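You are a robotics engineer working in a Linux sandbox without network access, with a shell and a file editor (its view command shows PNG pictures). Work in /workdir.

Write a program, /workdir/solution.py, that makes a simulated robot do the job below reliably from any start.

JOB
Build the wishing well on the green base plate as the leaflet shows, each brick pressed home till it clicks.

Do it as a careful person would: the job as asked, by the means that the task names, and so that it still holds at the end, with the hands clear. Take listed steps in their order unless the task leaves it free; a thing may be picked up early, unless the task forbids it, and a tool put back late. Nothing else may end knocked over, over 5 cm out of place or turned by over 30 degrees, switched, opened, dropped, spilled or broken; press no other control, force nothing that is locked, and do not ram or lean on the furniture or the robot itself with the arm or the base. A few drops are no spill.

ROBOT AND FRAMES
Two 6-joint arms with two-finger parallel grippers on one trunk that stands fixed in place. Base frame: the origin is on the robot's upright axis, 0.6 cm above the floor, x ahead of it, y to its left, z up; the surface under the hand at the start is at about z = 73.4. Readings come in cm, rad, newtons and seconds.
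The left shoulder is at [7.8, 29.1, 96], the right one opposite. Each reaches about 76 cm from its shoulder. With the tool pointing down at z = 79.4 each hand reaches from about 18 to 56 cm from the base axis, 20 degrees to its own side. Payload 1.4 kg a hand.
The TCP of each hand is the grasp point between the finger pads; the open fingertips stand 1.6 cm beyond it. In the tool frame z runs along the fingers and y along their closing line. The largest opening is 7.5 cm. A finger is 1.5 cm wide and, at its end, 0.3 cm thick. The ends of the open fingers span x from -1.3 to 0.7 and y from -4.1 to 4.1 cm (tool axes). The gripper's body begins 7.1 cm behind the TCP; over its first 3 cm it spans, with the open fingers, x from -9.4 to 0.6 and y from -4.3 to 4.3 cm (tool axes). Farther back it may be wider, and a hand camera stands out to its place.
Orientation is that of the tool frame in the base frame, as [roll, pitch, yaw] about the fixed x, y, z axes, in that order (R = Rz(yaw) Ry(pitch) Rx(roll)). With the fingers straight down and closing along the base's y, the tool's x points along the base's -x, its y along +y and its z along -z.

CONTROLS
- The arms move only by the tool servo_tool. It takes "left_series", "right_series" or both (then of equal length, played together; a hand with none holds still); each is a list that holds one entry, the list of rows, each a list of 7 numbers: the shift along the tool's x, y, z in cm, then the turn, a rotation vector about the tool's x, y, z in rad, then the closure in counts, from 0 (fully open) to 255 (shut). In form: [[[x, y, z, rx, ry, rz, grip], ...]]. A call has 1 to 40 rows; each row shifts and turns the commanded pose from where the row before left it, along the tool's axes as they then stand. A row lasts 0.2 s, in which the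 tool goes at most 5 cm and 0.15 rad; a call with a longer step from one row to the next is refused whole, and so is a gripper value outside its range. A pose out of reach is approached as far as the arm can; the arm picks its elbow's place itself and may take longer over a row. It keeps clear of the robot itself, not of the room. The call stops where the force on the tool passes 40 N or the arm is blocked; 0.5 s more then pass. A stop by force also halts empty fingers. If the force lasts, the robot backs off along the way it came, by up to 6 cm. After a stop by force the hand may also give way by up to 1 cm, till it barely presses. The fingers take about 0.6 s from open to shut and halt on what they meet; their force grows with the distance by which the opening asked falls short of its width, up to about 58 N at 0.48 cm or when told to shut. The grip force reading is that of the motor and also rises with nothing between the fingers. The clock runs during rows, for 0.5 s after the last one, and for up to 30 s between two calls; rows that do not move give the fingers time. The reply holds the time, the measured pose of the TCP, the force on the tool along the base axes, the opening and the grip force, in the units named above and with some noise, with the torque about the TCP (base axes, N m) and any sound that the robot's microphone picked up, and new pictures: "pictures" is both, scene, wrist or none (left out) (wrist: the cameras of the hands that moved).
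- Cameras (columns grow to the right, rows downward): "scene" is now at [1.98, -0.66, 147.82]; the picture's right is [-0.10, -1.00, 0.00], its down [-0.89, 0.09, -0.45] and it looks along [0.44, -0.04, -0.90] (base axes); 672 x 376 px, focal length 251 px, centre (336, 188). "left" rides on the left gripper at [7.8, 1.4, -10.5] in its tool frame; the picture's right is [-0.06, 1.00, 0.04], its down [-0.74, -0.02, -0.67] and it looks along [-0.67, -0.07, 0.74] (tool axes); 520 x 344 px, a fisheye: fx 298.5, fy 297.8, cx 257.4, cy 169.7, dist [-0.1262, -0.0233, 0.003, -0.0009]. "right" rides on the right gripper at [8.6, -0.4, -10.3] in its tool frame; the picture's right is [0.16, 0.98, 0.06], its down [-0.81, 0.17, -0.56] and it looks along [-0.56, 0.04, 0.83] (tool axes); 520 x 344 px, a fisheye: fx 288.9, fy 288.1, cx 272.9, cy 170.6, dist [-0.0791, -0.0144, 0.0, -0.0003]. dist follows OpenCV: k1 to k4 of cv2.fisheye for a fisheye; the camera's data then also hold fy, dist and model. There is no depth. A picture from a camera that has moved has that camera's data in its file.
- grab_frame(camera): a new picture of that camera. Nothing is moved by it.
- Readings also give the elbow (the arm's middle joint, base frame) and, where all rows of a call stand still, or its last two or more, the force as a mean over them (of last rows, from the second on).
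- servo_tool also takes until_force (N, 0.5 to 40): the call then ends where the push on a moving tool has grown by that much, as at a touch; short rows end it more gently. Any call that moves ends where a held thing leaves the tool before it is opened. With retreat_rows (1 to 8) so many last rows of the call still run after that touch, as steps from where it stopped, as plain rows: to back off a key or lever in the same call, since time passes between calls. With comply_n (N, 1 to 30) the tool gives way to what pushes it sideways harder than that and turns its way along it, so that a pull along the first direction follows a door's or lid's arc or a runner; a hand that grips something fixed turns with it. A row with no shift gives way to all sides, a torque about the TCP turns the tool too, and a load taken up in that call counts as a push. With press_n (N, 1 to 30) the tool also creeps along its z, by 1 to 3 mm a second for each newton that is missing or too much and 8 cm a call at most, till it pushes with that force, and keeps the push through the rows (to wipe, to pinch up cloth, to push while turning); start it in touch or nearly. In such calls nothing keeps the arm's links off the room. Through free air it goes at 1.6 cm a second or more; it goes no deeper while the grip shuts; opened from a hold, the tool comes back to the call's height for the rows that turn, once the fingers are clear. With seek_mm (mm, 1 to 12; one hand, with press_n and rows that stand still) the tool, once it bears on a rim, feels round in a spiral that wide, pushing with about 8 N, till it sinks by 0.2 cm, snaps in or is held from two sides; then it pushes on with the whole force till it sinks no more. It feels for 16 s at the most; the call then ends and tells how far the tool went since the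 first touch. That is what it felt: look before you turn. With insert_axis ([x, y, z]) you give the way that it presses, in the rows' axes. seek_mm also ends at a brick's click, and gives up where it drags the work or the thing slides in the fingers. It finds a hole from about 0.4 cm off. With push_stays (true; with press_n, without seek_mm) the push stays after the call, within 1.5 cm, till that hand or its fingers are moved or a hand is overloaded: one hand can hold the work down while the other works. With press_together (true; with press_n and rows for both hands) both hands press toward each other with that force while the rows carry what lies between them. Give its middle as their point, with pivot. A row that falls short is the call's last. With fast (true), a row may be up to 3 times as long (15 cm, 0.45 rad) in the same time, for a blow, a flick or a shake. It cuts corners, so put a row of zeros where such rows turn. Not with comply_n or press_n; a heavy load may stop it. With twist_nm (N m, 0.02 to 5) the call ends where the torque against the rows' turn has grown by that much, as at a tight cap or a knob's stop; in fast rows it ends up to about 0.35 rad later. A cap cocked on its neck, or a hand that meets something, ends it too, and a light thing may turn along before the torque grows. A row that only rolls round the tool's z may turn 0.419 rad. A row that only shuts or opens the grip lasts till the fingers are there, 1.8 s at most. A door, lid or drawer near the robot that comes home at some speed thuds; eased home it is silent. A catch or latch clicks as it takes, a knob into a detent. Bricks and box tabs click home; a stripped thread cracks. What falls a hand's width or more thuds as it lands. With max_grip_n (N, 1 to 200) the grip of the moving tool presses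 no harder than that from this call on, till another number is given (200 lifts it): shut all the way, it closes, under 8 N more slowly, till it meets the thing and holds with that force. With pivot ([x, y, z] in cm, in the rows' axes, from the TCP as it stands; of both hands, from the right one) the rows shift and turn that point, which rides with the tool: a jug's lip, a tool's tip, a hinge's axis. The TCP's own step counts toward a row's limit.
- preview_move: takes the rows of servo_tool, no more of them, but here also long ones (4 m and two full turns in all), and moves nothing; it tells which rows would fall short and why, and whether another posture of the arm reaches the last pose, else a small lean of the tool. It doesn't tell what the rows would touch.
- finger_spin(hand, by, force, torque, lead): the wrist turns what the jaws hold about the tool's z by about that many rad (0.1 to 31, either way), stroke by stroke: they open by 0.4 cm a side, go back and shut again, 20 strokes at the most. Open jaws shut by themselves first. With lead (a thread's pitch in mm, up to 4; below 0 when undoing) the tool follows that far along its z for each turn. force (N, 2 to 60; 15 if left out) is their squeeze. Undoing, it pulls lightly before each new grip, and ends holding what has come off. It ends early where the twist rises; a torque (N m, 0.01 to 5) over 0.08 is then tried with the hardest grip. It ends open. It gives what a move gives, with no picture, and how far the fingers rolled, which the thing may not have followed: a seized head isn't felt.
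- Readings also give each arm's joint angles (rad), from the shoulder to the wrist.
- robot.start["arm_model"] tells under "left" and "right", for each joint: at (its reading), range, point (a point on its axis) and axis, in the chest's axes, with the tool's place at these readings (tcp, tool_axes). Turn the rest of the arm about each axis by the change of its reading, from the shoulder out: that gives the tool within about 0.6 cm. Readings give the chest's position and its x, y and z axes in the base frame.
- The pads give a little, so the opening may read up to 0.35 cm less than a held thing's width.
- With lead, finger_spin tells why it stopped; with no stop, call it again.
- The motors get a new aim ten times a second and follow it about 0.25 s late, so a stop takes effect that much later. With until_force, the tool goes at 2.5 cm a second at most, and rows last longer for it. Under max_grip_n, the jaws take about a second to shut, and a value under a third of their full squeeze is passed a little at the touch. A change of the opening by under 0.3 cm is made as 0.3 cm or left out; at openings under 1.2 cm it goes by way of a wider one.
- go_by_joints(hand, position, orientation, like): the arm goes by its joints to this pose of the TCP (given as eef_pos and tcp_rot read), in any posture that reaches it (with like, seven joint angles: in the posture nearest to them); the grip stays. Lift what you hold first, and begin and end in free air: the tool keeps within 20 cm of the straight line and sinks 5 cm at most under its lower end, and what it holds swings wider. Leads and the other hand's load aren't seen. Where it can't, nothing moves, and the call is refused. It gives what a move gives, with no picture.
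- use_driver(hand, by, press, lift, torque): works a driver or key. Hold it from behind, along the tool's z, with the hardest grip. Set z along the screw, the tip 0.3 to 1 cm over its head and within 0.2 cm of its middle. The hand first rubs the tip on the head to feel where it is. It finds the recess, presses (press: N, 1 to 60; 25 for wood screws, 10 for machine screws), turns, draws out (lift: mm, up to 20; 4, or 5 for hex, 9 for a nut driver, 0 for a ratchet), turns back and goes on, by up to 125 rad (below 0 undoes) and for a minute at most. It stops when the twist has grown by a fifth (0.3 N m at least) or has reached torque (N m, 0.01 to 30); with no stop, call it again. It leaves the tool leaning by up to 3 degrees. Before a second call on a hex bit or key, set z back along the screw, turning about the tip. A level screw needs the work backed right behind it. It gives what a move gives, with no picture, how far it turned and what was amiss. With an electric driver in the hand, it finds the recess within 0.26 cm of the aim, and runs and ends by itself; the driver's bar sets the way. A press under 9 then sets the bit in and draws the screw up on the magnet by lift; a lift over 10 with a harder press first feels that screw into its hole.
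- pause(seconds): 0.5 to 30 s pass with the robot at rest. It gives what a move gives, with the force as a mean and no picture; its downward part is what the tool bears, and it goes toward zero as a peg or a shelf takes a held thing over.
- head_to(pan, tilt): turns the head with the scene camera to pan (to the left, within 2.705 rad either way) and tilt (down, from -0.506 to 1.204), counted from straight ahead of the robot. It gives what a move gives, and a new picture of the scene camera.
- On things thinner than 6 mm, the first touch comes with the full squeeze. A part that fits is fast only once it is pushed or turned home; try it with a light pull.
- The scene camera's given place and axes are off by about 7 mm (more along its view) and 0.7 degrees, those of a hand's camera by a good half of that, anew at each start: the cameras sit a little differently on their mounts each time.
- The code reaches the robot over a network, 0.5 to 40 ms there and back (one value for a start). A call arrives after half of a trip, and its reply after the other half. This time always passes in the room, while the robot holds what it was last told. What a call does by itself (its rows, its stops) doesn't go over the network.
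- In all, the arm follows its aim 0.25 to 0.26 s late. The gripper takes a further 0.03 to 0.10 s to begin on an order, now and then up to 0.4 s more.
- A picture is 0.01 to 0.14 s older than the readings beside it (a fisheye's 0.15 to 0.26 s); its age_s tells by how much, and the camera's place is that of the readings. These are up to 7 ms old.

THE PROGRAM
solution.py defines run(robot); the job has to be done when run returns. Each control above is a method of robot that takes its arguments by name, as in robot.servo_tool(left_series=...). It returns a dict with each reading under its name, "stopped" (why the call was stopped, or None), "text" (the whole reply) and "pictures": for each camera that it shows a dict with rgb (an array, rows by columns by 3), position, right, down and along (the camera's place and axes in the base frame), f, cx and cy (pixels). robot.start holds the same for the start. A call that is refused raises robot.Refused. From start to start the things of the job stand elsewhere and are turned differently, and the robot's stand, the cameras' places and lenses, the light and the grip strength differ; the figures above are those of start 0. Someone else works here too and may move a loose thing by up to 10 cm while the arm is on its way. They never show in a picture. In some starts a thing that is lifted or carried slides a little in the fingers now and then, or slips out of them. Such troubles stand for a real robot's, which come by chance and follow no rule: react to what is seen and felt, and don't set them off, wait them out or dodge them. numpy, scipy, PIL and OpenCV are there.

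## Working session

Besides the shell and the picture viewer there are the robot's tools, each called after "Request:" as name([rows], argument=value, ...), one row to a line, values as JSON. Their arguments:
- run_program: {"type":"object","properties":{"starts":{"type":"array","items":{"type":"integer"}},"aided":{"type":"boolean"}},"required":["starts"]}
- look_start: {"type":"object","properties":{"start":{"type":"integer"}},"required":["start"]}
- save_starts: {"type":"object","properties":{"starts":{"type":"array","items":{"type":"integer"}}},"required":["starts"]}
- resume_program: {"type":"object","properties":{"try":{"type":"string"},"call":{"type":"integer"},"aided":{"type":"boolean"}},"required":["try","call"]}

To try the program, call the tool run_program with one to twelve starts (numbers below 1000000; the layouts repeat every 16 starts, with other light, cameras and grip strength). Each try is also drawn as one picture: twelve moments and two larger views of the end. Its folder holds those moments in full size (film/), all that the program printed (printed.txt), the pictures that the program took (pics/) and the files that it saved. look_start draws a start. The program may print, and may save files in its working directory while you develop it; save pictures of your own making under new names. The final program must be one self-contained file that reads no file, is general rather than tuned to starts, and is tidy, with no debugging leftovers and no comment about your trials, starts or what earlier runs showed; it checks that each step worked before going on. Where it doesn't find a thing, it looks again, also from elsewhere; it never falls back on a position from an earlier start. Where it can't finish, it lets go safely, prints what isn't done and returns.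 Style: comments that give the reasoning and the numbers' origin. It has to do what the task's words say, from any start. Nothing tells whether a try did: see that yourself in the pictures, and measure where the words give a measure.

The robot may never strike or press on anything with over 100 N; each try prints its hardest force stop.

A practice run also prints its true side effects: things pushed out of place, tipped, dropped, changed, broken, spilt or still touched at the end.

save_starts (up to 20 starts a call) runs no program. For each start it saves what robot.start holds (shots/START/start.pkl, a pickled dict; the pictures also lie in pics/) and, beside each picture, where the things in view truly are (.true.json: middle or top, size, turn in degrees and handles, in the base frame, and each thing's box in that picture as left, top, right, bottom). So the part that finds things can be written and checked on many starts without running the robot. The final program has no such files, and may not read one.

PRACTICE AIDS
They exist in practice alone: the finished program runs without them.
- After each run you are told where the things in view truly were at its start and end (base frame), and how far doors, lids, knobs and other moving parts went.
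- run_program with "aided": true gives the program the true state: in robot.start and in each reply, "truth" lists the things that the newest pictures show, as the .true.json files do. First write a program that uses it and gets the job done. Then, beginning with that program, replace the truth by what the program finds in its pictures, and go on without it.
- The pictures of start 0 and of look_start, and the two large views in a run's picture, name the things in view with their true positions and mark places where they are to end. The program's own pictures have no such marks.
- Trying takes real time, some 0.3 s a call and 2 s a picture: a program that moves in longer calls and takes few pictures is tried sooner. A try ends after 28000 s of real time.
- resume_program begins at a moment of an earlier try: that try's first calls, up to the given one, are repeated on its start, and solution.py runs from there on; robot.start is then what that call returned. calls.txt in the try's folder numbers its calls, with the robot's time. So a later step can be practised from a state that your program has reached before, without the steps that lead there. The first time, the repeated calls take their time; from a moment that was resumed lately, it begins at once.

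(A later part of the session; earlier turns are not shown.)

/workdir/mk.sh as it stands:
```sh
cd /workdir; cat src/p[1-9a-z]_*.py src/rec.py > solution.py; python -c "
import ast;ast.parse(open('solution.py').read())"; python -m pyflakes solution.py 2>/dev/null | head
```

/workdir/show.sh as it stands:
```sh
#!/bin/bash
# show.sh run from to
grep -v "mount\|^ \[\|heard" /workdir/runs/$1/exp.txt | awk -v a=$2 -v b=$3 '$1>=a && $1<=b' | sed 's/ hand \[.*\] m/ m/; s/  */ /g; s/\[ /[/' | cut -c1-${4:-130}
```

```bash
cd /workdir; for s in 0 5 12 8 14 1 11 6; do echo == $s; grep "STEP\|pop\|TROUBLE" runs/021_start$s/exp.txt | grep -v check | grep -B1 "pop\|TROUBLE" | grep -v heard| sed 's/  */ /g' | cut -c1-120 | head -24; done
```

```text
== 0
 76 STEP 3 grey 2x6 brick t=177 cost 1.6 [ 40.09 -45.78 74.11]
131 TROUBLE the right arm stopped (stopped in row 4 (right hand): the force on the tool passed its limit at 40 N (the re
--
447 STEP 6 pink round brick t=566 cost 0.0 [ 54.87 -30.21 74.32]
489 STEP 6 pink round brick t=610 cost 2.0 [30.4 21.27 73.98]
492 TROUBLE the pink round brick is not where it was
499 STEP 6 pink round brick t=643 cost 2.4 [30.09 21.29 73.87]
510 TROUBLE the fingers came down on something
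511 STEP 6 pink round brick t=673 cost 0.9 [30.69 21.36 75.09]
516 TROUBLE the left arm stopped (out of reach)
518 STEP 6 pink round brick t=696 cost 4.0 [30.78 20.98 73.96]
523 TROUBLE the left arm stopped (out of reach)
--
545 STEP 6 pink round brick t=729 cost 0.0 [34.82 11.12 74.17]
--
741 STEP 8 purple slope t=976 cost 0.7 [34.96 1.44 73.71]
--
900 STEP 10 yellow round brick t=1173 cost 0.1 [ 44.16 -35.73 74.16]
984 TROUBLE the yellow round brick does not click
1031 TROUBLE the yellow round brick does not click
1078 TROUBLE the yellow round brick does not click
1125 TROUBLE the yellow round brick does not click
1172 TROUBLE the yellow round brick does not click
1219 TROUBLE the yellow round brick does not click
== 5
268 STEP 4 grey 2x2 brick t=423 cost 1.7 [ 27.64 -20.37 74.66]
270 TROUBLE the grey 2x2 brick is not where it was
--
532 STEP 6 pink round brick t=757 cost 9.4 [59.28 20.03 74.47]
535 TROUBLE the pink round brick is not where it was
--
760 STEP 9 purple slope t=1051 cost 1.5 [47.55 10.86 74.06]
769 TROUBLE the fingers came down on something
--
951 STEP 10 yellow round brick t=1330 cost 0.1 [46.47 4.63 74.32]
995 press 37 ['pop', 'click'] [ -8.4 -0.6 -10.4]
1032 TROUBLE the yellow round brick does not click
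1082 TROUBLE the yellow round brick does not click
1131 TROUBLE the yellow round brick does not click
1182 TROUBLE the yellow round brick does not click
1233 TROUBLE the yellow round brick does not click
== 12
301 STEP 5 white round brick t=454 cost 0.4 [25.78 23.41 74.39]
310 TROUBLE the left arm stopped (out of reach)
--
502 STEP 8 purple 2x2 brick t=707 cost 0.2 [28.3 34.77 74.07]
511 TROUBLE the left arm stopped (out of reach)
513 STEP 8 purple 2x2 brick t=732 cost 3.2 [28.47 34.3 74.17]
520 TROUBLE the left arm stopped (out of reach)
--
605 STEP 8 purple slope t=840 cost 0.4 [ 33.11 -37.32 74.74]
790 STEP 9 purple slope t=1028 cost 0.3 [ 40.11 -57.44 74.78]
792 TROUBLE the purple slope is not where it was
== 8
648 STEP 8 purple 2x2 brick t=832 cost 7.3 [26.08 35.94 75.05]
656 TROUBLE the fingers came down on something
657 STEP 8 purple 2x2 brick t=848 cost 5.8 [26. 35.72 75.02]
703 STEP 8 purple slope t=896 cost 0.3 [27.99 -0.21 75.31]
711 TROUBLE the fingers came down on something
--
945 STEP 9 purple slope t=1176 cost 12.0 [29. -0.1 75.21]
951 TROUBLE the fingers came down on something
952 STEP 9 purple slope t=1194 cost 11.6 [28.95 0.21 75.49]
959 TROUBLE the fingers came down on something
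== 14
 35 STEP 2 blue tile t=128 cost 13.5 [ 66.44 -34.67 73.4 ]
 40 TROUBLE the blue tile has moved
 41 STEP 2 blue tile t=155 cost 16.4 [ 65.93 -34.44 74.2 ]
 43 TROUBLE the blue tile is not where it was
--
581 STEP 6 pink round brick t=815 cost 1.2 [60.22 -8.3 74.88]
601 TROUBLE the base plate is not where it was
--
916 STEP 9 purple slope t=1243 cost 4.0 [ 63.92 -25.7 74.87]
920 TROUBLE the purple slope has moved
921 STEP 9 purple slope t=1252 cost 5.0 [49.79 24.6 73.79]
922 TROUBLE the right arm stopped (stopped in row 36 (right hand): the arm was blocked; the commanded pose is now the me
--
1057 STEP 10 yellow round brick t=1426 cost 13.5 [65.34 17.12 73.94]
1061 TROUBLE the yellow round brick is not where it was
1064 STEP 10 yellow round brick t=1449 cost 13.8 [66.01 17.14 74.16]
1066 TROUBLE the yellow round brick is not where it was
1069 STEP 10 yellow round brick t=1461 cost 13.8 [65.96 17.14 74.16]
1071 TROUBLE the yellow round brick is not where it was
1074 STEP 10 yellow round brick t=1473 cost inf None
1076 TROUBLE the yellow round brick is not where it was
1079 STEP 10 yellow round brick t=1487 cost 13.2 [65.87 17.19 74.1 ]
1081 TROUBLE the yellow round brick is not where it was
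1084 STEP 10 yellow round brick t=1498 cost 14.0 [65.95 17.13 74.07]
== 1
 78 STEP 3 grey 2x6 brick t=180 cost 1.4 [ 39.67 -47.07 75.65]
161 TROUBLE the right arm stopped (stopped in row 5 (right hand): the force on the tool passed its limit at 40 N (the re
174 STEP 3 grey 2x6 brick t=285 cost 1.6 [ 37.55 -31.27 74.76]
176 TROUBLE the grey 2x6 brick is not where it was
--
378 STEP 5 white round brick t=543 cost 0.6 [40.49 11.89 75.61]
428 TROUBLE the white round brick is not on its seat
--
451 STEP 5 white round brick t=627 cost 0.1 [42.59 5.47 76.57]
504 TROUBLE the white round brick is not on its seat
531 STEP 5 white round brick t=810 cost 3.2 [ 46.22 -13.54 76.76]
533 TROUBLE the white round brick is not where it was
== 11
 21 TROUBLE the pictures of the base plate disagree
 42 TROUBLE the pictures of the base plate disagree
--
194 STEP 3 grey 2x6 brick t=388 cost 1.4 [37.97 35.85 74.53]
272 TROUBLE the grey 2x6 brick is not on its seat
277 STEP 3 grey 2x6 brick t=487 cost 3.3 [37.73 5.77 74.84]
281 TROUBLE the grey 2x6 brick is not where it was
286 STEP 3 grey 2x6 brick t=525 cost 3.3 [39.69 6.2 75.43]
290 TROUBLE the grey 2x6 brick is not where it was
295 STEP 3 grey 2x6 brick t=568 cost 3.9 [39.66 6.24 75.46]
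299 TROUBLE the grey 2x6 brick is not where it was
304 STEP 3 grey 2x6 brick t=611 cost 3.5 [39.72 6.23 75.42]
308 TROUBLE the grey 2x6 brick is not where it was
313 STEP 3 grey 2x6 brick t=655 cost 3.6 [39.69 6.22 75.39]
317 TROUBLE the grey 2x6 brick is not where it was
== 6
239 STEP 4 grey 2x2 brick t=401 cost 1.3 [ 48.34 -35.94 75. ]
--
395 STEP 5 white round brick t=573 cost 0.6 [27.64 21.54 75.22]
398 TROUBLE the white round brick is not where it was
401 STEP 5 white round brick t=597 cost 0.6 [27.53 21.58 74.7 ]
403 TROUBLE the white round brick is not where it was
406 STEP 5 white round brick t=614 cost 0.6 [27.51 21.55 74.78]
408 TROUBLE the white round brick is not where it was
411 STEP 5 white round brick t=632 cost 0.6 [27.47 21.55 74.87]
413 TROUBLE the white round brick is not where it was
416 STEP 5 white round brick t=650 cost 0.6 [27.52 21.6 74.63]
418 TROUBLE the white round brick is not where it was
421 STEP 5 white round brick t=667 cost 0.6 [27.5 21.58 74.74]
423 TROUBLE the white round brick is not where it was
426 STEP 5 white round brick t=684 cost 0.6 [27.47 21.52 74.94]
428 TROUBLE the white round brick is not where it was
```

```bash
cd /workdir; for r in runs/0[12]*; do if grep -q "heard: .*pop" $r/exp.txt 2>/dev/null; then echo == $r; grep "STEP\|heard" $r/exp.txt | sed 's/  */ /g; s/ t=.*//; s/! heard://' | awk '/STEP/{if (buf ~ /pop/) print buf; buf=$0; next} {buf=buf " |" $0} END{if (buf ~ /pop/) print buf}'; fi; done; cat tmp/a.py
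```

```text
== runs/014_start11
 57 STEP 2 blue tile | 84  click | 85  pop
== runs/020_start0
1043 STEP 4 grey 2x2 brick |1161  click |1162  pop |1175  click
== runs/020_start6
119 STEP 3 grey 2x6 brick |667  click |672  pop |692  click
== runs/021_start0
447 STEP 6 pink round brick |469  pop |472  click |485  click
545 STEP 6 pink round brick |576  click |578  pop |585  click
741 STEP 8 purple slope |777  click |778  pop, click, pop |786  click
900 STEP 10 yellow round brick |934  click |936  pop, pop |944  click
== runs/021_start12
605 STEP 8 purple slope |759  pop |764  click |777  click
== runs/021_start5
951 STEP 10 yellow round brick |993  pop |994  click
== runs/021_start6
239 STEP 4 grey 2x2 brick |278  click |281  pop |289  click
== runs/021_start8
657 STEP 8 purple 2x2 brick |687  click |689  pop |699  click
import sys; sys.path.insert(0,'src')
exec(open('src/dev.py').read()); useall()
run,a,b=sys.argv[1],int(sys.argv[2]),int(sys.argv[3]); names=sys.argv[4].split(',') if len(sys.argv)>4 else ['green']
L=load(glob.glob('runs/'+run)[0],False)
ims=[]
for n,c,k,o in L[a:b]:
    h='left' if 'left_series' in k or k.get('hand')=='left' else 'right'
    rows=k.get(h+'_series',[[]])[0]
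    print(n,h[0],len(rows),rows[-1][-1] if rows else c,o[h+'_eef_pos'],np.degrees(o[h+'_tcp_rot']).round(1),o[h+'_opening'],o[h+'_contact_force'],o['time_s'],o.get('heard') or '',*['%s %s %s'%(t['name'][:5],t['centre'],t['yaw']) for t in o.get('truth',[]) if any(x in t['name'] for x in names)])
    if o['pictures'] and h in o['pictures']: ims.append(cv2.imdecode(o['pictures'][h]['rgb'],1)[::-1,::-1])
if ims: mont(ims,2)
```

```bash
cd /workdir; cat src/pa_choose.py; cat src/rec.py; cat mkres.py
```

```text
# --------------------------------------------------------------------------------------
# Which hand takes a brick, how, and by which way it gets to its seat
# --------------------------------------------------------------------------------------

# How high the fingertips hold a brick over its underside: the grey ones so that the fingers
# clear the tile, the flat ones as high as still gives a hold.
HOLD = {TILE: 0.3, BEAM: 0.15, SLOPE: 0.35, LONG: 0.95, GREY: 0.95}
USUAL_HOLD, LOW_HOLD = 0.7, 0.12
LOOSE = 4.2  # the opening that lets go of a brick: half a centimetre a side
RELAY_COST = 4.0  # of setting a brick down on the way, against the costs of awkward poses

# T is the tool's pose in the brick's frame. With a skew, the fingers come that much askew and
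# turn the brick as they close, which gains reach.
Grasp = namedtuple("Grasp", "arm T tilt skew")
# The grasp, and either the seat on the base plate or a pose in the tray to set the brick down at.
Move = namedtuple("Move", "cost brick grasp seat spot")
NO_MOVE = Move(np.inf, None, None, None, None)


def cheapest(entries):
    return min(entries, key=lambda entry: entry[0])


def tip_corners(T):
    return apply(T, [[FINGER_FRONT, 0, TIP_Z], [FINGER_BACK, 0, TIP_Z]])


def grasp_pose(kind, yaw, tilt, hold):
    """The pads' middle comes over the brick's middle (a slope's lies toward its high end)."""
    T = (pose(rot_z(yaw) @ rot_y(-tilt * DEG) @ DOWN, (-0.4 * (kind is SLOPE), 0, 0))
         @ shift(0.2, 0, 0.5 - TIP_Z))
    return raised(T, hold - tip_corners(T)[:, 2].min())


@cache
def grasps(arms, kind, to_seat):
    """The ways to hold an upright brick. For a relay it may be held less well than to seat it."""
    count = 16 if kind.form == "round" else 2 if kind.period > 2 else 4
    tilts, skews, hold = range(-10, 30, 5), [0], HOLD.get(kind, USUAL_HOLD)
    if not to_seat:  # beyond these tilts the gripper's body or the camera meets the table
        tilts, hold = (-25, -10, 0, 10, 20, 25, 30), LOW_HOLD
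        skews = [0] if kind.form == "round" else [0, -12, 12, -24, 24]
        count = 4 if kind is SLOPE else count
    return [Grasp(arm, grasp_pose(kind, turn * 2 * np.pi / count, tilt, hold), tilt, skew)
            for arm, turn, tilt, skew in product(arms, range(count), tilts, skews)]


def approach(brick, grasp):
    """The tool's pose for taking the brick."""
    return brick.pose @ pose(rot_z(grasp.skew * DEG)) @ grasp.T


class Planner:
    """Rates poses of the hands; a cost of 1 is a slight awkwardness."""

    def __init__(self, site):
        self.site = site
        self.balls = {arm: hand_balls(arm, LOOSE) for arm in site.arms}
        self.failures = []  # the tool's poses at grasps that came to nothing

    def cost(self, arm, T, obstacles, bound=np.inf):
        leeway = min(arm.leeway(T), arm.leeway(raised(T, 4)))
        if leeway < 0:
            return np.inf
        *_, lean, roll = arm.angles(T)
        cost = (max(0.4 - leeway, 0) / 0.22) ** 2 + lean ** 2 + 0.15 * roll ** 2
        if cost >= bound:
            return np.inf
        gap = obstacles.gap(T, self.balls[arm])
        return np.inf if gap < -0.25 else cost + (max(0.7 - gap, 0) / 0.35) ** 2

    def pick_cost(self, brick, grasp, obstacles, bound=np.inf):
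        T = approach(brick, grasp)
        ideal = 10 if brick.kind.height > 1 else 0  # at 10 degrees a push puts no load on the wrist
        cost = ((grasp.tilt - ideal) / 16) ** 2 + (grasp.skew / 10) ** 2
        cost += sum(3 for other in self.failures if np.abs(other - T).max(0) @ [2, 2, 2, 0.2] < 2)
        return np.inf if cost >= bound else cost + self.cost(grasp.arm, T, obstacles, bound - cost)

    def endings(self, kind, seats):
        """(cost, grasp, seat) for each grasp with which a seat can be filled, the best first."""
        obstacles, found = self.site.obstacles(), []
        seats = [seat @ pose(rot_z(turn)) for seat in seats for turn in np.arange(0, 6.2, kind.period)]
        for grasp in grasps(self.site.arms, kind, True):
            costs = [self.cost(grasp.arm, self.site.plate @ seat @ grasp.T, obstacles) for seat in seats]
            if min(costs) < np.inf:
                found.append((min(costs), grasp, seats[np.argmin(costs)]))
        return sorted(found, key=lambda entry: entry[0])

    def direct(self, brick, endings, obstacles, bound=np.inf):
        """The best way straight to a seat, if it costs less than the bound."""
        move = NO_MOVE
        for cost, grasp, seat in endings:
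            if cost < bound:
                cost += self.pick_cost(brick, grasp, obstacles, bound - cost)
            if cost < bound:
                move, bound = Move(cost, brick, grasp, seat, None), cost
        return move

    def set_downs(self, kind, arm, T, obstacles):
        """(cost, the brick's pose) for free places to set down a brick, held with the tool at T."""
        tray, balls = self.site.tray, brick_balls(kind)
        (hx, hy), to_tray = tray.half, inv(tray.frame)
        for x, y in product(np.arange(3.5 - hx - tray.strip, hx - 3, 2), np.arange(4 - hy, hy - 3, 3)):
            spot = apply(tray.frame, [x, y, 0])
            spot[2] = tray.ground(spot)
            if norm(spot - arm_base(arm.side)) > 65 or obstacles.gap(pose(p=spot), np.zeros((1, 4))) < 3:
                continue
            for roll in np.linspace(-1.6, 1.6, 9):
                B = pose(rot_z(bearing(arm, spot) + roll - yaw_of(T[:3, :3] @ DOWN)), spot)
                cost = self.cost(arm, B @ T, obstacles)
                if cost < np.inf:
                    to_edge = apply(to_tray @ B, kind.corners)[:, 0].min() + hx + tray.strip
                    room = min(obstacles.gap(B, balls), to_edge - 0.5)
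                    if room > 1:
                        yield cost + 3 * max(2.2 - room, 0) ** 2, B

    def picks(self, arms, brick, obstacles, bound=np.inf):
        """(cost, grasp) for the ways to take a brick up at all, the best first."""
        found = [(self.pick_cost(brick, grasp, obstacles, bound), grasp)
                 for grasp in grasps(arms, brick.kind, False)]
        return sorted((entry for entry in found if entry[0] < bound), key=lambda entry: entry[0])

    def relay(self, arms, brick, endings, bound):
        """The best way by a free spot, from which a hand can take the brick to its seat."""
        move, obstacles = NO_MOVE, self.site.obstacles(brick)
        for first, grasp in self.picks(arms, brick, obstacles, bound - RELAY_COST)[:2]:
            ways = [(RELAY_COST + first + second + norm(B[:3, 3] - brick.middle) / 40, B)
                    for second, B in self.set_downs(brick.kind, grasp.arm, grasp.T, obstacles)]
            for cost, B in sorted(ways, key=lambda entry: entry[0]):
                onward = self.direct(Brick(brick.kind, B), endings, obstacles, bound - cost).cost
                # If no spot leads straight on, the brick goes to where both hands get at it.
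                cost += min(onward, 30 + abs(B[1, 3]) / 5)
                if cost < bound:
                    move, bound = Move(cost, brick, grasp, None, B), cost
        return move

    def choose(self, bricks, seats, arm=None):
        """The best next move for any of these bricks of one kind (and for this arm)."""
        endings = self.endings(bricks[0].kind, seats)
        if not endings:
            raise Trouble("no hand gets at the seat")
        arms = (arm,) if arm else self.site.arms
        own = [ending for ending in endings if ending[1].arm in arms]
        move = cheapest(self.direct(brick, own, self.site.obstacles(brick)) for brick in bricks)
        for brick in bricks:
            if move.cost > RELAY_COST + endings[0][0] + 1:
                move = cheapest([move, self.relay(arms, brick, endings, move.cost)])
        return move

    def rake(self, brick):
        """For a brick too far off or too hemmed in to be grasped: the arm, the tool's pose with
        the fingertips on top of it, and the way to draw it. Turned sideways and reaching out,
        the hand gets about 8 cm farther than in a grasp."""
        obstacles, balls = self.site.obstacles(brick), brick_balls(brick.kind, brick.pose)
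        top = np.r_[brick.middle[:2], balls[:, 2].max()]
        touches = [(np.inf, None, None)]
        for arm, roll, pitch in product(self.site.arms, (0, -1, 1, -1.6, 1.6), range(0, 55, 5)):
            R = rot_z(bearing(arm, top)) @ rot_y(-pitch * DEG) @ rot_z(roll) @ DOWN
            T = pose(R, top) @ shift(0, 0, -TIP_Z)
            touches.append((self.cost(arm, T, obstacles) + (pitch / 25) ** 2, arm, T))
        ways = [(np.inf, None)]
        cost, arm, T = cheapest(touches)
        for heading in np.arange(12) * 30 * DEG if arm else ():
            for length in range(2, 13, 2):
                way = rot_z(heading) @ [length, 0, 0]
                crowd = max(0.8 - obstacles.gap(shift(*way), balls), 0)
                if crowd > 1 or self.site.tray.inset(top + way) < min(self.site.tray.inset(top), -5):
                    break
                picks = self.picks((arm,), Brick(brick.kind, shift(*way) @ brick.pose), obstacles, 8)
                onward = picks[0][0] if picks else norm(top + way - arm_base(arm.side)) / 2
                ways.append((onward + length / 4 + 2 * crowd, way))
        way = cheapest(ways)[1]
        if way is None:
            raise Trouble(f"no hand gets at the {brick.kind.name}")
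        return arm, T, way

    def face_plate(self):
        """The bare plate has no front. This chooses the one that suits the arms better."""
        site, totals = self.site, []
        plates = [site.plate, site.plate @ pose(rot_z(np.pi / 2))]
        for site.plate in plates:
            totals.append(0)
            for _, kind, seat in LEAFLET:
                if kind in (LONG, GREY, BEAM, SLOPE):
                    endings = self.endings(kind, [seat])
                    costs = [min((cost + ((grasp.tilt - 10) / 16) ** 2 for cost, grasp, _ in endings
                                  if grasp.arm is arm), default=100) for arm in site.arms]
                    totals[-1] += min(costs) + min(max(costs), min(costs) + RELAY_COST)
                site.well.append((kind, seat, len(site.well)))
            del site.well[1:]
        site.plate = plates[np.argmin(totals)]
        log("facing", np.round(totals))



# ---- development recorder (not part of the final program) ----
import pickle as _pk, time as _tm, traceback as _tb
np.set_printoptions(precision=2,suppress=True,linewidth=200)
_LOG=open('exp.txt','w'); _R=None
def log(*a): print('%3d'%(_R.n if _R else 0),*a,file=_LOG,flush=True)
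def fmt(d): return '[%4.1f %4.1f %4.1f|%4.1f %4.1f %4.1f]'%(*d[:3]*10,*np.degrees(d[3:]))
class _Rec:
    def __init__(s, robot):
        s._r=robot; s.start=robot.start; s.Refused=robot.Refused; s.n=0; s.last=robot.start
        s.f=open('log.pkl','wb'); s.put('start',{},robot.start)
    def put(s,name,k,o):
        o=dict(o); o['pictures']={c:{**p,'rgb':cv2.imencode('.png',np.asarray(p['rgb']))[1]} for c,p in (o.get('pictures') or {}).items()}
        _pk.dump((s.n,name,k,o),s.f); s.f.flush()
    def __getattr__(s,name):
        fn=getattr(s._r,name)
        def call(**k):
            o=fn(**k); s.n+=1; s.put(name,k,o); s.last=o
            x=[l for l in o['text'].split('\n') if l and not l.startswith(('left_','right_','chest','head','time_s','left joints','right joints','stops so'))]
            if x or o['stopped']: log('      !',o['stopped'] or '',' | '.join(x)[:300])
            return o
        return call
_ST=open('state.pkl','wb')
_look=Arm.look
def _look2(self):
    v=_look(self); S=globals().get('_S')
    if S: _pk.dump(dict(n=_R.n,arm=self.name,bias=self.bias,mount=self.mount,plate=S.plate,tray=S.tray and (S.tray.frame,S.tray.half),well=[(k.name,T) for k,T,_ in S.well],stock=[(b.kind.name,b.pose) for b in S.stock],load=self.load and (self.load.kind.name,self.load.pose)),_ST); _ST.flush()
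    return v
Arm.look=_look2
_init=Site.__init__
def _init2(self,robot): globals()['_S']=self; _init(self,robot)
Site.__init__=_init2
import io as _io, base64 as _b64
_KINDS={k.name:k for k in globals().values() if isinstance(k,Kind)}
class _P(_pk.Pickler):
    def persistent_id(s,o):
        if isinstance(o,Kind): return ('kind',o.name)
        if isinstance(o,_Rec): return ('robot',0)
        if isinstance(o,type) and globals().get(o.__name__) is o and o.__module__==__name__: return ('type',o.__name__)
        if isinstance(o,Lens): return ('lens',_pk.dumps({**o.__dict__,'tables':{}}))
class _U(_pk.Unpickler):
    def persistent_load(s,p):
        if p[0]=='lens':
            l=Lens.__new__(Lens); l.__dict__=_pk.loads(p[1]); return l
        return _KINDS[p[1]] if p[0]=='kind' else _R if p[0]=='robot' else globals()[p[1]]
_SN=open('snaps.pkl','wb')
_adv=Builder.advance
def _adv2(self):
    b=_io.BytesIO(); _P(b).dump(self); _pk.dump((_R.n,b.getvalue()),_SN); _SN.flush()
    if _R.n>_LIMIT: raise SystemExit
    return _adv(self)
Builder.advance=_adv2
_RESUME=None; _LIMIT=1300
_run=run
def run(robot):
    global _R,_S
    _R=_Rec(robot); t=_tm.time()
    with suppress(SystemExit):
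      if _RESUME:
        _R.n=_RESUME[0]; B=_U(_io.BytesIO(_b64.b64decode(_RESUME[1]))).load(); _S=B.site
        Site.get_bearings=Builder.take_stock=lambda self: None
        B.build()
      else: _run(_R)
    log('END sim %.0f s cpu %.0f s real %.0f s'%(_R.last['time_s'],_tm.process_time(),_tm.time()-t))
import sys,pickle,base64,os,glob
os.system('sh /workdir/mk.sh')
run=glob.glob('/workdir/runs/'+sys.argv[1])[0]; n=int(sys.argv[2]); f=open(run+'/snaps.pkl','rb'); S={}
while True:
    try: k,b=pickle.load(f); S[k]=b
    except EOFError: break
k=max(x for x in S if x<=n); print('resume at',k)
open('/workdir/solution.py','a').write('\n_RESUME=(%d,%r); _LIMIT=%d\n'%(k,base64.b64encode(S[k]),k+int(sys.argv[3]) if len(sys.argv)>3 else 1500))
```

```bash
cd /workdir; export OMP_NUM_THREADS=1; ./show.sh 021_start0 462 490 110; ./show.sh 021_start12 625 782 110 | tail -52
```

```text
462 load [-3.0 0.0 2.2|-0.7 0.9 0.9] m0.41
464 miss [-0.7 -1.0 23.2| 0.6 0.5 0.2] m0.37
466 miss [0.3 -0.7 11.7| 0.0 0.3 0.3] m0.33
471 miss [0.2 -0.4 3.4|-0.4 -0.3 0.3] m0.33
471 rests [0. 0.1 3.9]
474 press 23 ['click'] [-2.7 -2.1 -5.6]
479 check [0.2 -0.1 0.0|-0.6 -0.1 -0.1] rawz -0.5 m0.54 ['pop', 'click']
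485 press 13 ['click'] [-0.2 -0.6 -1.4]
489 check [0.0 -0.1 0.0|-0.4 0.6 -0.2] rawz -0.8 m0.58 ['pop', 'click', 'click']
489 STEP 6 pink round brick t=610 cost 2.0 [30.4 21.27 73.98]
625 miss [1.4 1.1 27.7| 1.3 -0.4 -1.4] m0.42
629 miss [0.2 0.8 18.7| 0.2 -0.3 0.3] m0.40
629 rests [0.8 0.9 19.2]
633 slide 1.7 [-2.1 -1.9 -0.6]
636 miss [0.0 0.8 18.5| 0.1 0.3 -0.5] m0.42
636 rests [0.7 0.9 19.2]
640 slide 1.7 [-2.4 -1.4 -0.1]
643 miss [0.1 1.0 18.5| 0.6 0.6 -0.2] m0.42
643 rests [0.9 1.1 19.2]
647 slide 1.7 [-2.2 -1.6 0.4]
650 miss [0.4 1.2 18.7| 0.5 0.2 0.1] m0.41
650 rests [0.9 1.3 19.2]
654 slide 1.7 [-2.7 -3.2 0.3]
657 miss [-0.3 -0.0 18.9|-0.7 0.0 0.6] m0.41
657 rests [0.1 -0. 19.2]
660 slide 1.2 [-1.6 0. -0.4]
663 miss [-0.6 -0.2 18.3|-0.3 0.5 0.5] m0.41
663 rests [0.3 -0.1 19.2]
664 slide 0.4 [-1.7 -0. 0.2]
667 miss [-0.7 -0.2 18.2|-0.3 0.7 0.4] m0.42
667 rests [0.4 -0. 19.2]
668 slide 0.4 [-1.9 -0. 0. ]
671 miss [-0.7 -0.1 18.1| 0.1 0.8 0.1] m0.40
671 rests [0.4 -0. 19.2]
673 slide 0.8 [-1.9 -0.1 0.1]
676 check [-0.2 0.3 3.3|-1.1 2.2 1.5] rawz 2.3 m0.62 []
684 press 37 [] [-4.1 -2.3 -9. ]
688 check [-0.1 0.4 3.3|-0.9 2.3 1.6] rawz 2.2 m0.62 []
695 press 37 [] [-3.4 -3.4 -9.1]
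699 check [-0.0 0.5 3.0|-1.1 1.1 2.9] rawz 2.1 m0.62 []
699 REGRASP
708 miss [1.3 0.9 4.5| 0.4 -1.4 2.7] m0.39
708 rests [1.1 0.9 4.2]
712 slide 1.7 [-1.3 -2.9 -0.5]
714 miss [1.5 0.9 4.5| 0.4 -1.7 2.5] m0.37
714 rests [1.2 0.9 4.2]
719 slide 2.3 [-2.4 -1.3 0.1]
721 miss [1.3 0.8 4.2| 0.3 -1.8 2.4] m0.37
721 rests [0.1 0.6 3. ]
724 press 23 [] [-1.6 0.4 -2.6]
729 check [-0.1 0.6 2.4|-1.5 1.0 3.1] rawz 1.8 m0.60 []
737 press 37 [] [-5.1 -2.4 -9.1]
741 check [-0.4 0.8 4.2| 0.2 5.5 3.0] rawz 2.8 m0.59 []
748 press 37 [] [-5.5 -0.7 -9. ]
752 check [0.0 -0.5 3.0|-0.6 0.2 1.2] rawz 2.1 m0.67 []
752 REGRASP
762 miss [0.6 -0.1 3.7| 0.3 -0.1 -0.1] m0.35
762 rests [0.2 -0.1 3.3]
765 press 23 ['click'] [-2.1 0.7 -4.4]
770 check [-0.1 -0.4 2.1|-1.6 2.5 0.3] rawz -0.1 m0.67 ['pop', 'click']
777 press 25 ['click'] [-2. -1. -5.]
781 check [-0.3 -0.1 2.4|-1.3 6.7 0.2] rawz -0.4 m0.61 ['pop', 'click', 'click']
```

```bash
cd /workdir; export OMP_NUM_THREADS=1; python tmp/a.py 021_start5 978 1008 none | cut -c1-130; python tmp/a.py 021_start0 931 950 none | cut -c1-130
```

```text
978 r 1 255 [48.38, -16.33, 87.3] [-178.3   16.5 -172.7] 3.08 [1.4, -0.7, 4.3] 1373.5 
979 r 4 255 [48.25, -16.24, 87.19] [-178.3   16.4 -172.5] 3.08 [1.6, 0.4, 8.7] 1375.1 
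980 r 4 255 [48.09, -16.24, 86.88] [-178.2   16.  -172.5] 3.08 [-0.6, -0.2, 13.1] 1376.5 
981 r 4 255 [47.82, -16.39, 86.63] [-178.2   15.3 -172.5] 3.08 [1.7, 0.1, 20.6] 1377.8 
982 r 3 255 [48.27, -16.28, 86.96] [-178.5   16.6 -172.6] 3.08 [3.5, 0.8, 8.3] 1379.0 
983 r 3 255 [48.36, -16.29, 87.05] [-178.6   17.1 -172.7] 3.08 [2.4, 0.8, 0.9] 1380.1 
984 r 1 112 [48.13, -16.31, 86.98] [-178.4   16.7 -172.6] 4.16 [2.0, 0.9, 0.1] 1381.0 
985 r 4 112 [48.05, -16.31, 91.1] [-178.3   16.2 -172.5] 4.16 [-0.5, 0.3, -1.5] 1382.4 
986 r 1 112 [48.06, -16.33, 91.09] [-178.3   16.2 -172.6] 4.16 [-1.1, -0.2, -1.2] 1383.1 
987 r 1 255 [48.06, -16.31, 91.18] [-178.3   16.3 -172.7] 0.0 [-1.9, 0.2, -0.3] 1384.4 
988 r 2 255 [49.46, -16.18, 89.67] [-178.4   16.5 -172.9] 0.0 [-2.9, -0.1, 0.1] 1385.3 
989 r 1 255 [49.71, -16.18, 89.06] [-178.3   16.5 -172.4] 0.0 [-4.6, -2.1, 0.3] 1386.0 
990 r 1 255 [49.65, -16.19, 88.42] [-178.3   16.4 -172.7] 0.0 [0.3, 0.2, 0.3] 1386.8 
991 r 1 255 [49.68, -16.25, 88.19] [-178.2   16.4 -172.6] 0.0 [-0.5, 0.0, 2.0] 1387.5 
992 r 1 255 [49.77, -16.25, 88.09] [-178.3   16.6 -172.6] 0.0 [0.4, -0.3, 4.4] 1388.2 
993 r 5 255 [49.62, -16.24, 87.98] [-178.4   16.4 -172.6] 0.0 [2.2, 0.7, 12.2] 1389.8 pop
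994 r 6 255 [49.22, -16.35, 87.64] [-178.1   15.2 -172.4] 0.0 [-1.0, -0.7, 24.4] 1391.5 click
995 r 6 255 [48.93, -16.33, 87.09] [-178.1   14.4 -172.2] 0.0 [1.4, -0.1, 36.5] 1393.3 
996 r 4 255 [49.57, -16.21, 87.95] [-178.5   16.3 -172.5] 0.0 [1.5, 0.7, 15.0] 1394.6 
997 r 4 255 [49.72, -16.28, 88.16] [-178.6   16.9 -172.7] 0.0 [4.3, 2.2, 2.2] 1395.9 
998 r 2 255 [49.6, -16.33, 90.28] [-178.5   16.5 -172.7] 0.0 [0.2, 0.0, -1.9] 1396.9 
999 r 1 255 [49.59, -16.31, 90.26] [-178.5   16.5 -172.6] 0.0 [-0.8, -1.2, -0.2] 1397.6 
1000 r 1 255 [49.39, -16.16, 89.6] [-178.5   16.5 -172.5] 0.0 [0.9, 0.6, 1.3] 1398.6 
1001 r 2 255 [49.34, -16.02, 88.84] [-178.4   16.7 -172.4] 0.0 [-4.9, -2.0, -1.3] 1399.6 
1002 r 1 255 [49.36, -16.16, 88.15] [-178.6   16.5 -172.9] 0.0 [-5.1, -0.9, -0.9] 1400.4 
1003 r 1 255 [49.29, -16.0, 88.11] [-178.3   16.8 -172.5] 0.0 [0.9, 1.0, 4.3] 1401.1 
1004 r 5 255 [49.19, -16.07, 87.97] [-178.3   16.6 -172.6] 0.0 [2.5, 0.5, 14.1] 1402.6 
1005 r 6 255 [48.8, -16.2, 87.63] [-178.1   15.5 -172.5] 0.0 [-0.5, -1.0, 25.0] 1404.4 
1006 r 6 255 [48.54, -16.28, 87.1] [-177.9   14.5 -172.3] 0.0 [0.7, -0.3, 33.8] 1406.1 
1007 r 4 255 [49.14, -16.02, 87.95] [-178.3   16.5 -172.5] 0.0 [0.9, -0.3, 14.6] 1407.5 
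931 r 1 255 [38.14, -13.59, 87.42] [ 178.2    8.6 -103. ] 3.06 [1.1, 0.4, 3.4] 1218.0 
932 r 3 255 [38.09, -13.57, 87.32] [ 178.4    8.7 -102.8] 3.06 [0.6, 0.8, 10.1] 1219.4 
933 r 3 255 [38.02, -13.62, 87.02] [ 178.4    8.7 -102.7] 3.06 [0.8, 1.0, 14.0] 1220.5 
934 r 3 255 [37.83, -13.67, 86.88] [ 178.2    8.4 -102.7] 3.06 [1.5, 1.1, 21.6] 1221.6 click
935 r 2 255 [38.02, -13.52, 87.07] [ 178.7    8.9 -102.6] 3.06 [2.0, 2.4, 7.3] 1222.5 
936 r 2 255 [38.03, -13.48, 87.12] [ 179.1    9.2 -102.5] 3.06 [-0.3, -0.6, 1.4] 1223.5 pop, pop
937 r 1 112 [38.0, -13.49, 87.11] [ 179.     9.2 -102.6] 4.17 [0.8, -0.1, -0.3] 1224.2 
938 r 4 112 [37.62, -13.64, 91.18] [ 178.6    9.  -102.6] 4.17 [-1.5, -1.1, -0.9] 1225.5 
939 r 1 112 [37.6, -13.6, 91.17] [ 178.6    8.9 -102.6] 4.17 [-0.1, 0.1, -0.4] 1226.2 
940 r 1 255 [37.6, -13.6, 91.29] [ 178.7    9.  -102.7] 0.0 [-0.6, -0.2, 0.0] 1227.4 
941 r 2 255 [38.34, -13.05, 89.8] [ 178.9    9.1 -102.7] 0.0 [-1.9, -1.0, -0.4] 1228.3 
942 r 1 255 [38.58, -12.94, 89.15] [ 178.7    9.1 -102.3] 0.0 [-0.5, 0.1, -0.2] 1229.1 
943 r 1 255 [38.42, -13.03, 88.58] [ 178.5    8.8 -102.4] 0.0 [1.1, -1.0, 1.2] 1229.8 
944 r 1 255 [38.48, -13.07, 88.55] [ 178.5    8.9 -102.7] 0.0 [2.2, 1.0, 6.2] 1230.5 click
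945 r 4 255 [38.41, -13.08, 88.49] [ 178.5    8.9 -102.6] 0.0 [0.0, -0.4, 10.0] 1231.8 
946 r 4 255 [38.27, -13.17, 88.29] [ 178.3    8.7 -102.6] 0.0 [-0.4, -0.2, 23.5] 1233.2 
947 r 4 255 [38.03, -13.25, 87.84] [ 177.6    8.2 -102.5] 0.0 [1.0, -1.0, 34.6] 1234.5 
948 r 3 255 [38.41, -13.12, 88.43] [ 178.5    9.1 -102.4] 0.0 [-2.3, -1.1, 14.0] 1235.6 
949 r 3 255 [38.42, -13.03, 88.52] [ 178.8    9.4 -102.1] 0.0 [-2.6, -0.8, 1.6] 1236.8 
```

```bash
cd /workdir; export OMP_NUM_THREADS=1; cat src/dev.py; cat tmp/ov.py; for s in 0 5 12 14 1 6; do echo == $s; grep -B1 "not where it was\|has moved" runs/021_start$s/exp.txt | grep -v "^--" | sed 's/  */ /g' | cut -c1-150 | head -12; done
```

```text
import pickle, numpy as np, cv2, glob, sys
np.set_printoptions(precision=2,suppress=True,linewidth=200)
def load(run, decode=True):
    if isinstance(run,int) or str(run).isdigit(): run=glob.glob(f'/workdir/runs/{int(run):03d}_*')[0]
    f=open(run+'/log.pkl','rb'); L=[]
    while True:
        try: e=pickle.load(f)
        except Exception: break
        if decode:
            for p in e[3].get('pictures',{}).values(): p['rgb']=cv2.imdecode(p['rgb'],1)
        L.append(e)
    return L
def extra(o):
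    return [l for l in o['text'].split('\n') if not l.startswith(('left_','right_','chest','head','time_s','left joints','right joints','stops so'))]
def mont(ims,cols,sc=1,out='/workdir/tmp/m.png'):
    h=max(i.shape[0] for i in ims);w=max(i.shape[1] for i in ims);rows=(len(ims)+cols-1)//cols
    W=np.zeros((h*rows,w*cols,3),np.uint8)
    for k,i in enumerate(ims): W[h*(k//cols):h*(k//cols)+i.shape[0],w*(k%cols):w*(k%cols)+i.shape[1]]=i
    if sc!=1: W=cv2.resize(W,None,fx=sc,fy=sc,interpolation=cv2.INTER_CUBIC if sc>1 else cv2.INTER_AREA)
    cv2.imwrite(out,W[...,::-1])
import time
def use(*names):
    for n in names: exec(compile(open(glob.glob(f'/workdir/src/{n}_*.py')[0]).read(),glob.glob(f'/workdir/src/{n}_*.py')[0],'exec'),globals())
def tool(o,h): return pose(Rotation.from_euler('xyz',o[h+'_tcp_rot']).as_matrix(),o[h+'_eef_pos'])
def overlay(view,parts,crop=None,Z=3,size=None):
    """zoomed picture with thin model edges; rotated by 180 for hand cameras"""
    import copy
    if crop is None: lo,hi=view.window(parts[:1],1,15)
    else: lo,hi=np.array(crop[:2]),np.array(crop[2:])
    if size is not None:
        c=(lo+hi)//2; size=np.array(size); lo=np.clip(c-size//2,0,np.array(view.lens.size)-size); hi=lo+size
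    L=copy.copy(view.lens); L.tables={}; L.focal=L.focal*Z; L.centre=(L.centre-lo+.5)*Z-.5; L.size=tuple((hi-lo)*Z)
    r,c=np.mgrid[:L.size[1],:L.size[0]]; L.tables[1]=(np.float32(L.rays(np.stack([c,r],-1))),None)
    im=cv2.resize(view.rgb[lo[1]:hi[1],lo[0]:hi[0]],None,fx=Z,fy=Z,interpolation=cv2.INTER_CUBIC)
    if parts:
        lab=Drawing(L,1,(0,0,*L.size),parts).label
        e=np.zeros(lab.shape,bool); e[1:]|=lab[1:]!=lab[:-1]; e[:,1:]|=lab[:,1:]!=lab[:,:-1]
        im[e]=im[e]*.4+np.array([255,40,40])*.6
    return im[::-1,::-1].copy() if view.lens.size[0]<600 else im
def kind_of(name):
    for k,K in (('green',BASE),('tile',TILE),('grey two-by-six',LONG),('grey',GREY),('white',WHITE),('pink',PINK),('brown',BEAM),('sloped',SLOPE),('purple',PURPLE),('yellow',YELLOW)):
        if k in name: return K
def true_pose(t): return pose(rot_z(t['yaw']*DEG),[*t['centre'][:2],t['centre'][2]-kind_of(t['name']).top/2])
def scat(x,y,c=None,W=380,H=280,title=''):
    x=np.asarray(x,float);y=np.asarray(y,float)
    im=np.full((H,W,3),255,np.uint8); x0,x1,y0,y1=min(x.min(),0),max(x.max(),0),min(y.min(),0),max(y.max(),0)
    X=lambda v:int(20+(v-x0)/(x1-x0+1e-9)*(W-40)); Y=lambda v:int(H-20-(v-y0)/(y1-y0+1e-9)*(H-50))
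    cv2.line(im,(X(0),0),(X(0),H),(200,200,200));cv2.line(im,(0,Y(0)),(W,Y(0)),(200,200,200))
    cols=[(220,0,0),(0,150,0),(0,0,230),(200,150,0),(160,0,200),(0,170,170),(0,0,0),(128,128,128)]
    for i in range(len(x)): cv2.circle(im,(X(x[i]),Y(y[i])),2,cols[int(c[i])%8] if c is not None else (0,0,0),-1)
    cv2.putText(im,'%s x %.3g..%.3g y %.3g..%.3g'%(title,x0,x1,y0,y1),(4,14),0,.42,(0,0,0)); return im
def scenes():
    """(name, picture, truth) of scene pictures with parked arms, then of the starts"""
    import json; out=[]
    for run in sorted(glob.glob('/workdir/runs/007_*'))+['/workdir/runs/010_start%d'%s for s in(0,3,8)]:
        L=load(run,False); o=[o for n,c,k,o in L if c=='head_to'][0]; p=o['pictures']['scene']; p['rgb']=cv2.imdecode(p['rgb'],1)
        T=list(o['truth']); T+=[t for e in L for t in e[3].get('truth',[]) if 'yellow' in t['name']][:1]
        out.append((run[-7:],p,T))
    for s in range(16):
        out.append((str(s),pickle.load(open(f'/workdir/shots/{s}/start.pkl','rb'))['pictures']['scene'],json.load(open(f'/workdir/shots/{s}/pics/000_scene.true.json'))['things']))
    return out
def log(*a): print(*a)
def fmt(d): return '[%4.1f %4.1f %4.1f|%4.1f %4.1f %4.1f]'%(*d[:3]*10,*np.degrees(d[3:]))
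def useall(): use(*sorted(f.split('/')[-1].split('_')[0] for f in glob.glob('/workdir/src/p*_*.py')))
def states(run):
    f=open(run+'/state.pkl','rb'); S={}
    while True:
        try: e=pickle.load(f)
        except Exception: return S
        S[e['n']]=e
_lens={}
def mkview(o,st,key=None):
    h=st['arm']; p=dict(o['pictures'][h])
    if p['rgb'].ndim<3: p['rgb']=cv2.imdecode(p['rgb'],1)
    lens=_lens.setdefault((p['f'],p['cx']),None) or Lens(p); _lens[p['f'],p['cx']]=lens
    s=1 if h=='left' else -1; T=tool_pose(s,posture(s,tool(o,h))+st['bias'])
    return View(p,lens,T@st['mount'],moved(inv(st['mount']),finger_parts(o[h+'_opening'])+[(PALM,np.eye(4),'palm')]))
def mktray(st):
    t=Tray.__new__(Tray); t.frame,t.half=st['tray']; return t
import sys
exec(open('src/dev.py').read()); useall()
K={k.name:k for k in globals().values() if isinstance(k,Kind)}
ims=[]; cacheL={}
for spec in sys.argv[1:]:
    run,ns=spec.split(':'); run=glob.glob('runs/'+run)[0]
    L={e[0]:e for e in load(run,False)}; S=states(run); keys=sorted(S)
    for n in map(int,ns.split(',')):
        st=S[n]; nx=S[keys[min(keys.index(n)+1,len(keys)-1)]]
        v=mkview(L[n][3],st); C=inv(v.camera)
        parts=list(v.hand[:4])+[(K[k],C@nx['plate']@T,i) for i,(k,T) in enumerate(st['well'])]+[(K[k],C@T,100+i) for i,(k,T) in enumerate(st['stock']) if (C@T)[2,3]>5]
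        if st['load'] and nx['load']: parts.append((K[nx['load'][0]],inv(st['mount'])@nx['load'][1],'l'))
        c=v.lens.project(apply(inv(st['mount']),[0.5,0,1.8])).astype(int); lo=np.clip(c-[100,90],0,[320,164])
        ims.append(overlay(v,parts,(*lo,*(lo+[200,180])),Z=2))
mont(ims,min(3,len(ims)))
== 0
492 hover []
492 TROUBLE the pink round brick is not where it was
== 5
270 hover []
270 TROUBLE the grey 2x2 brick is not where it was
535 hover []
535 TROUBLE the pink round brick is not where it was
== 12
792 hover []
792 TROUBLE the purple slope is not where it was
== 14
 40 refine [ 3.6 3.0 5.4| 0.1 -0.4 -0.4] 0.09
 40 TROUBLE the blue tile has moved
 43 hover [('blue tile', 0.93, array([-2.7, -5.2, 0. ])), ('purple slope', 0.81, array([-2. , 8.7, 0.7]))]
 43 TROUBLE the blue tile is not where it was
601 well share 0.42
601 TROUBLE the base plate is not where it was
920 refine [-17.6 -14.4 0.2|-0.3 0.0 -9.2] 0.06
920 TROUBLE the purple slope has moved
1061 hover []
1061 TROUBLE the yellow round brick is not where it was
1066 hover []
1066 TROUBLE the yellow round brick is not where it was
== 1
176 hover [('brown 2x6 plate', 0.65, array([ 0.3, -0.6, 0.5]))]
176 TROUBLE the grey 2x6 brick is not where it was
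533 hover []
533 TROUBLE the white round brick is not where it was
== 6
398 hover []
398 TROUBLE the white round brick is not where it was
403 hover []
403 TROUBLE the white round brick is not where it was
408 hover []
408 TROUBLE the white round brick is not where it was
413 hover []
413 TROUBLE the white round brick is not where it was
418 hover []
418 TROUBLE the white round brick is not where it was
423 hover []
423 TROUBLE the white round brick is not where it was
```

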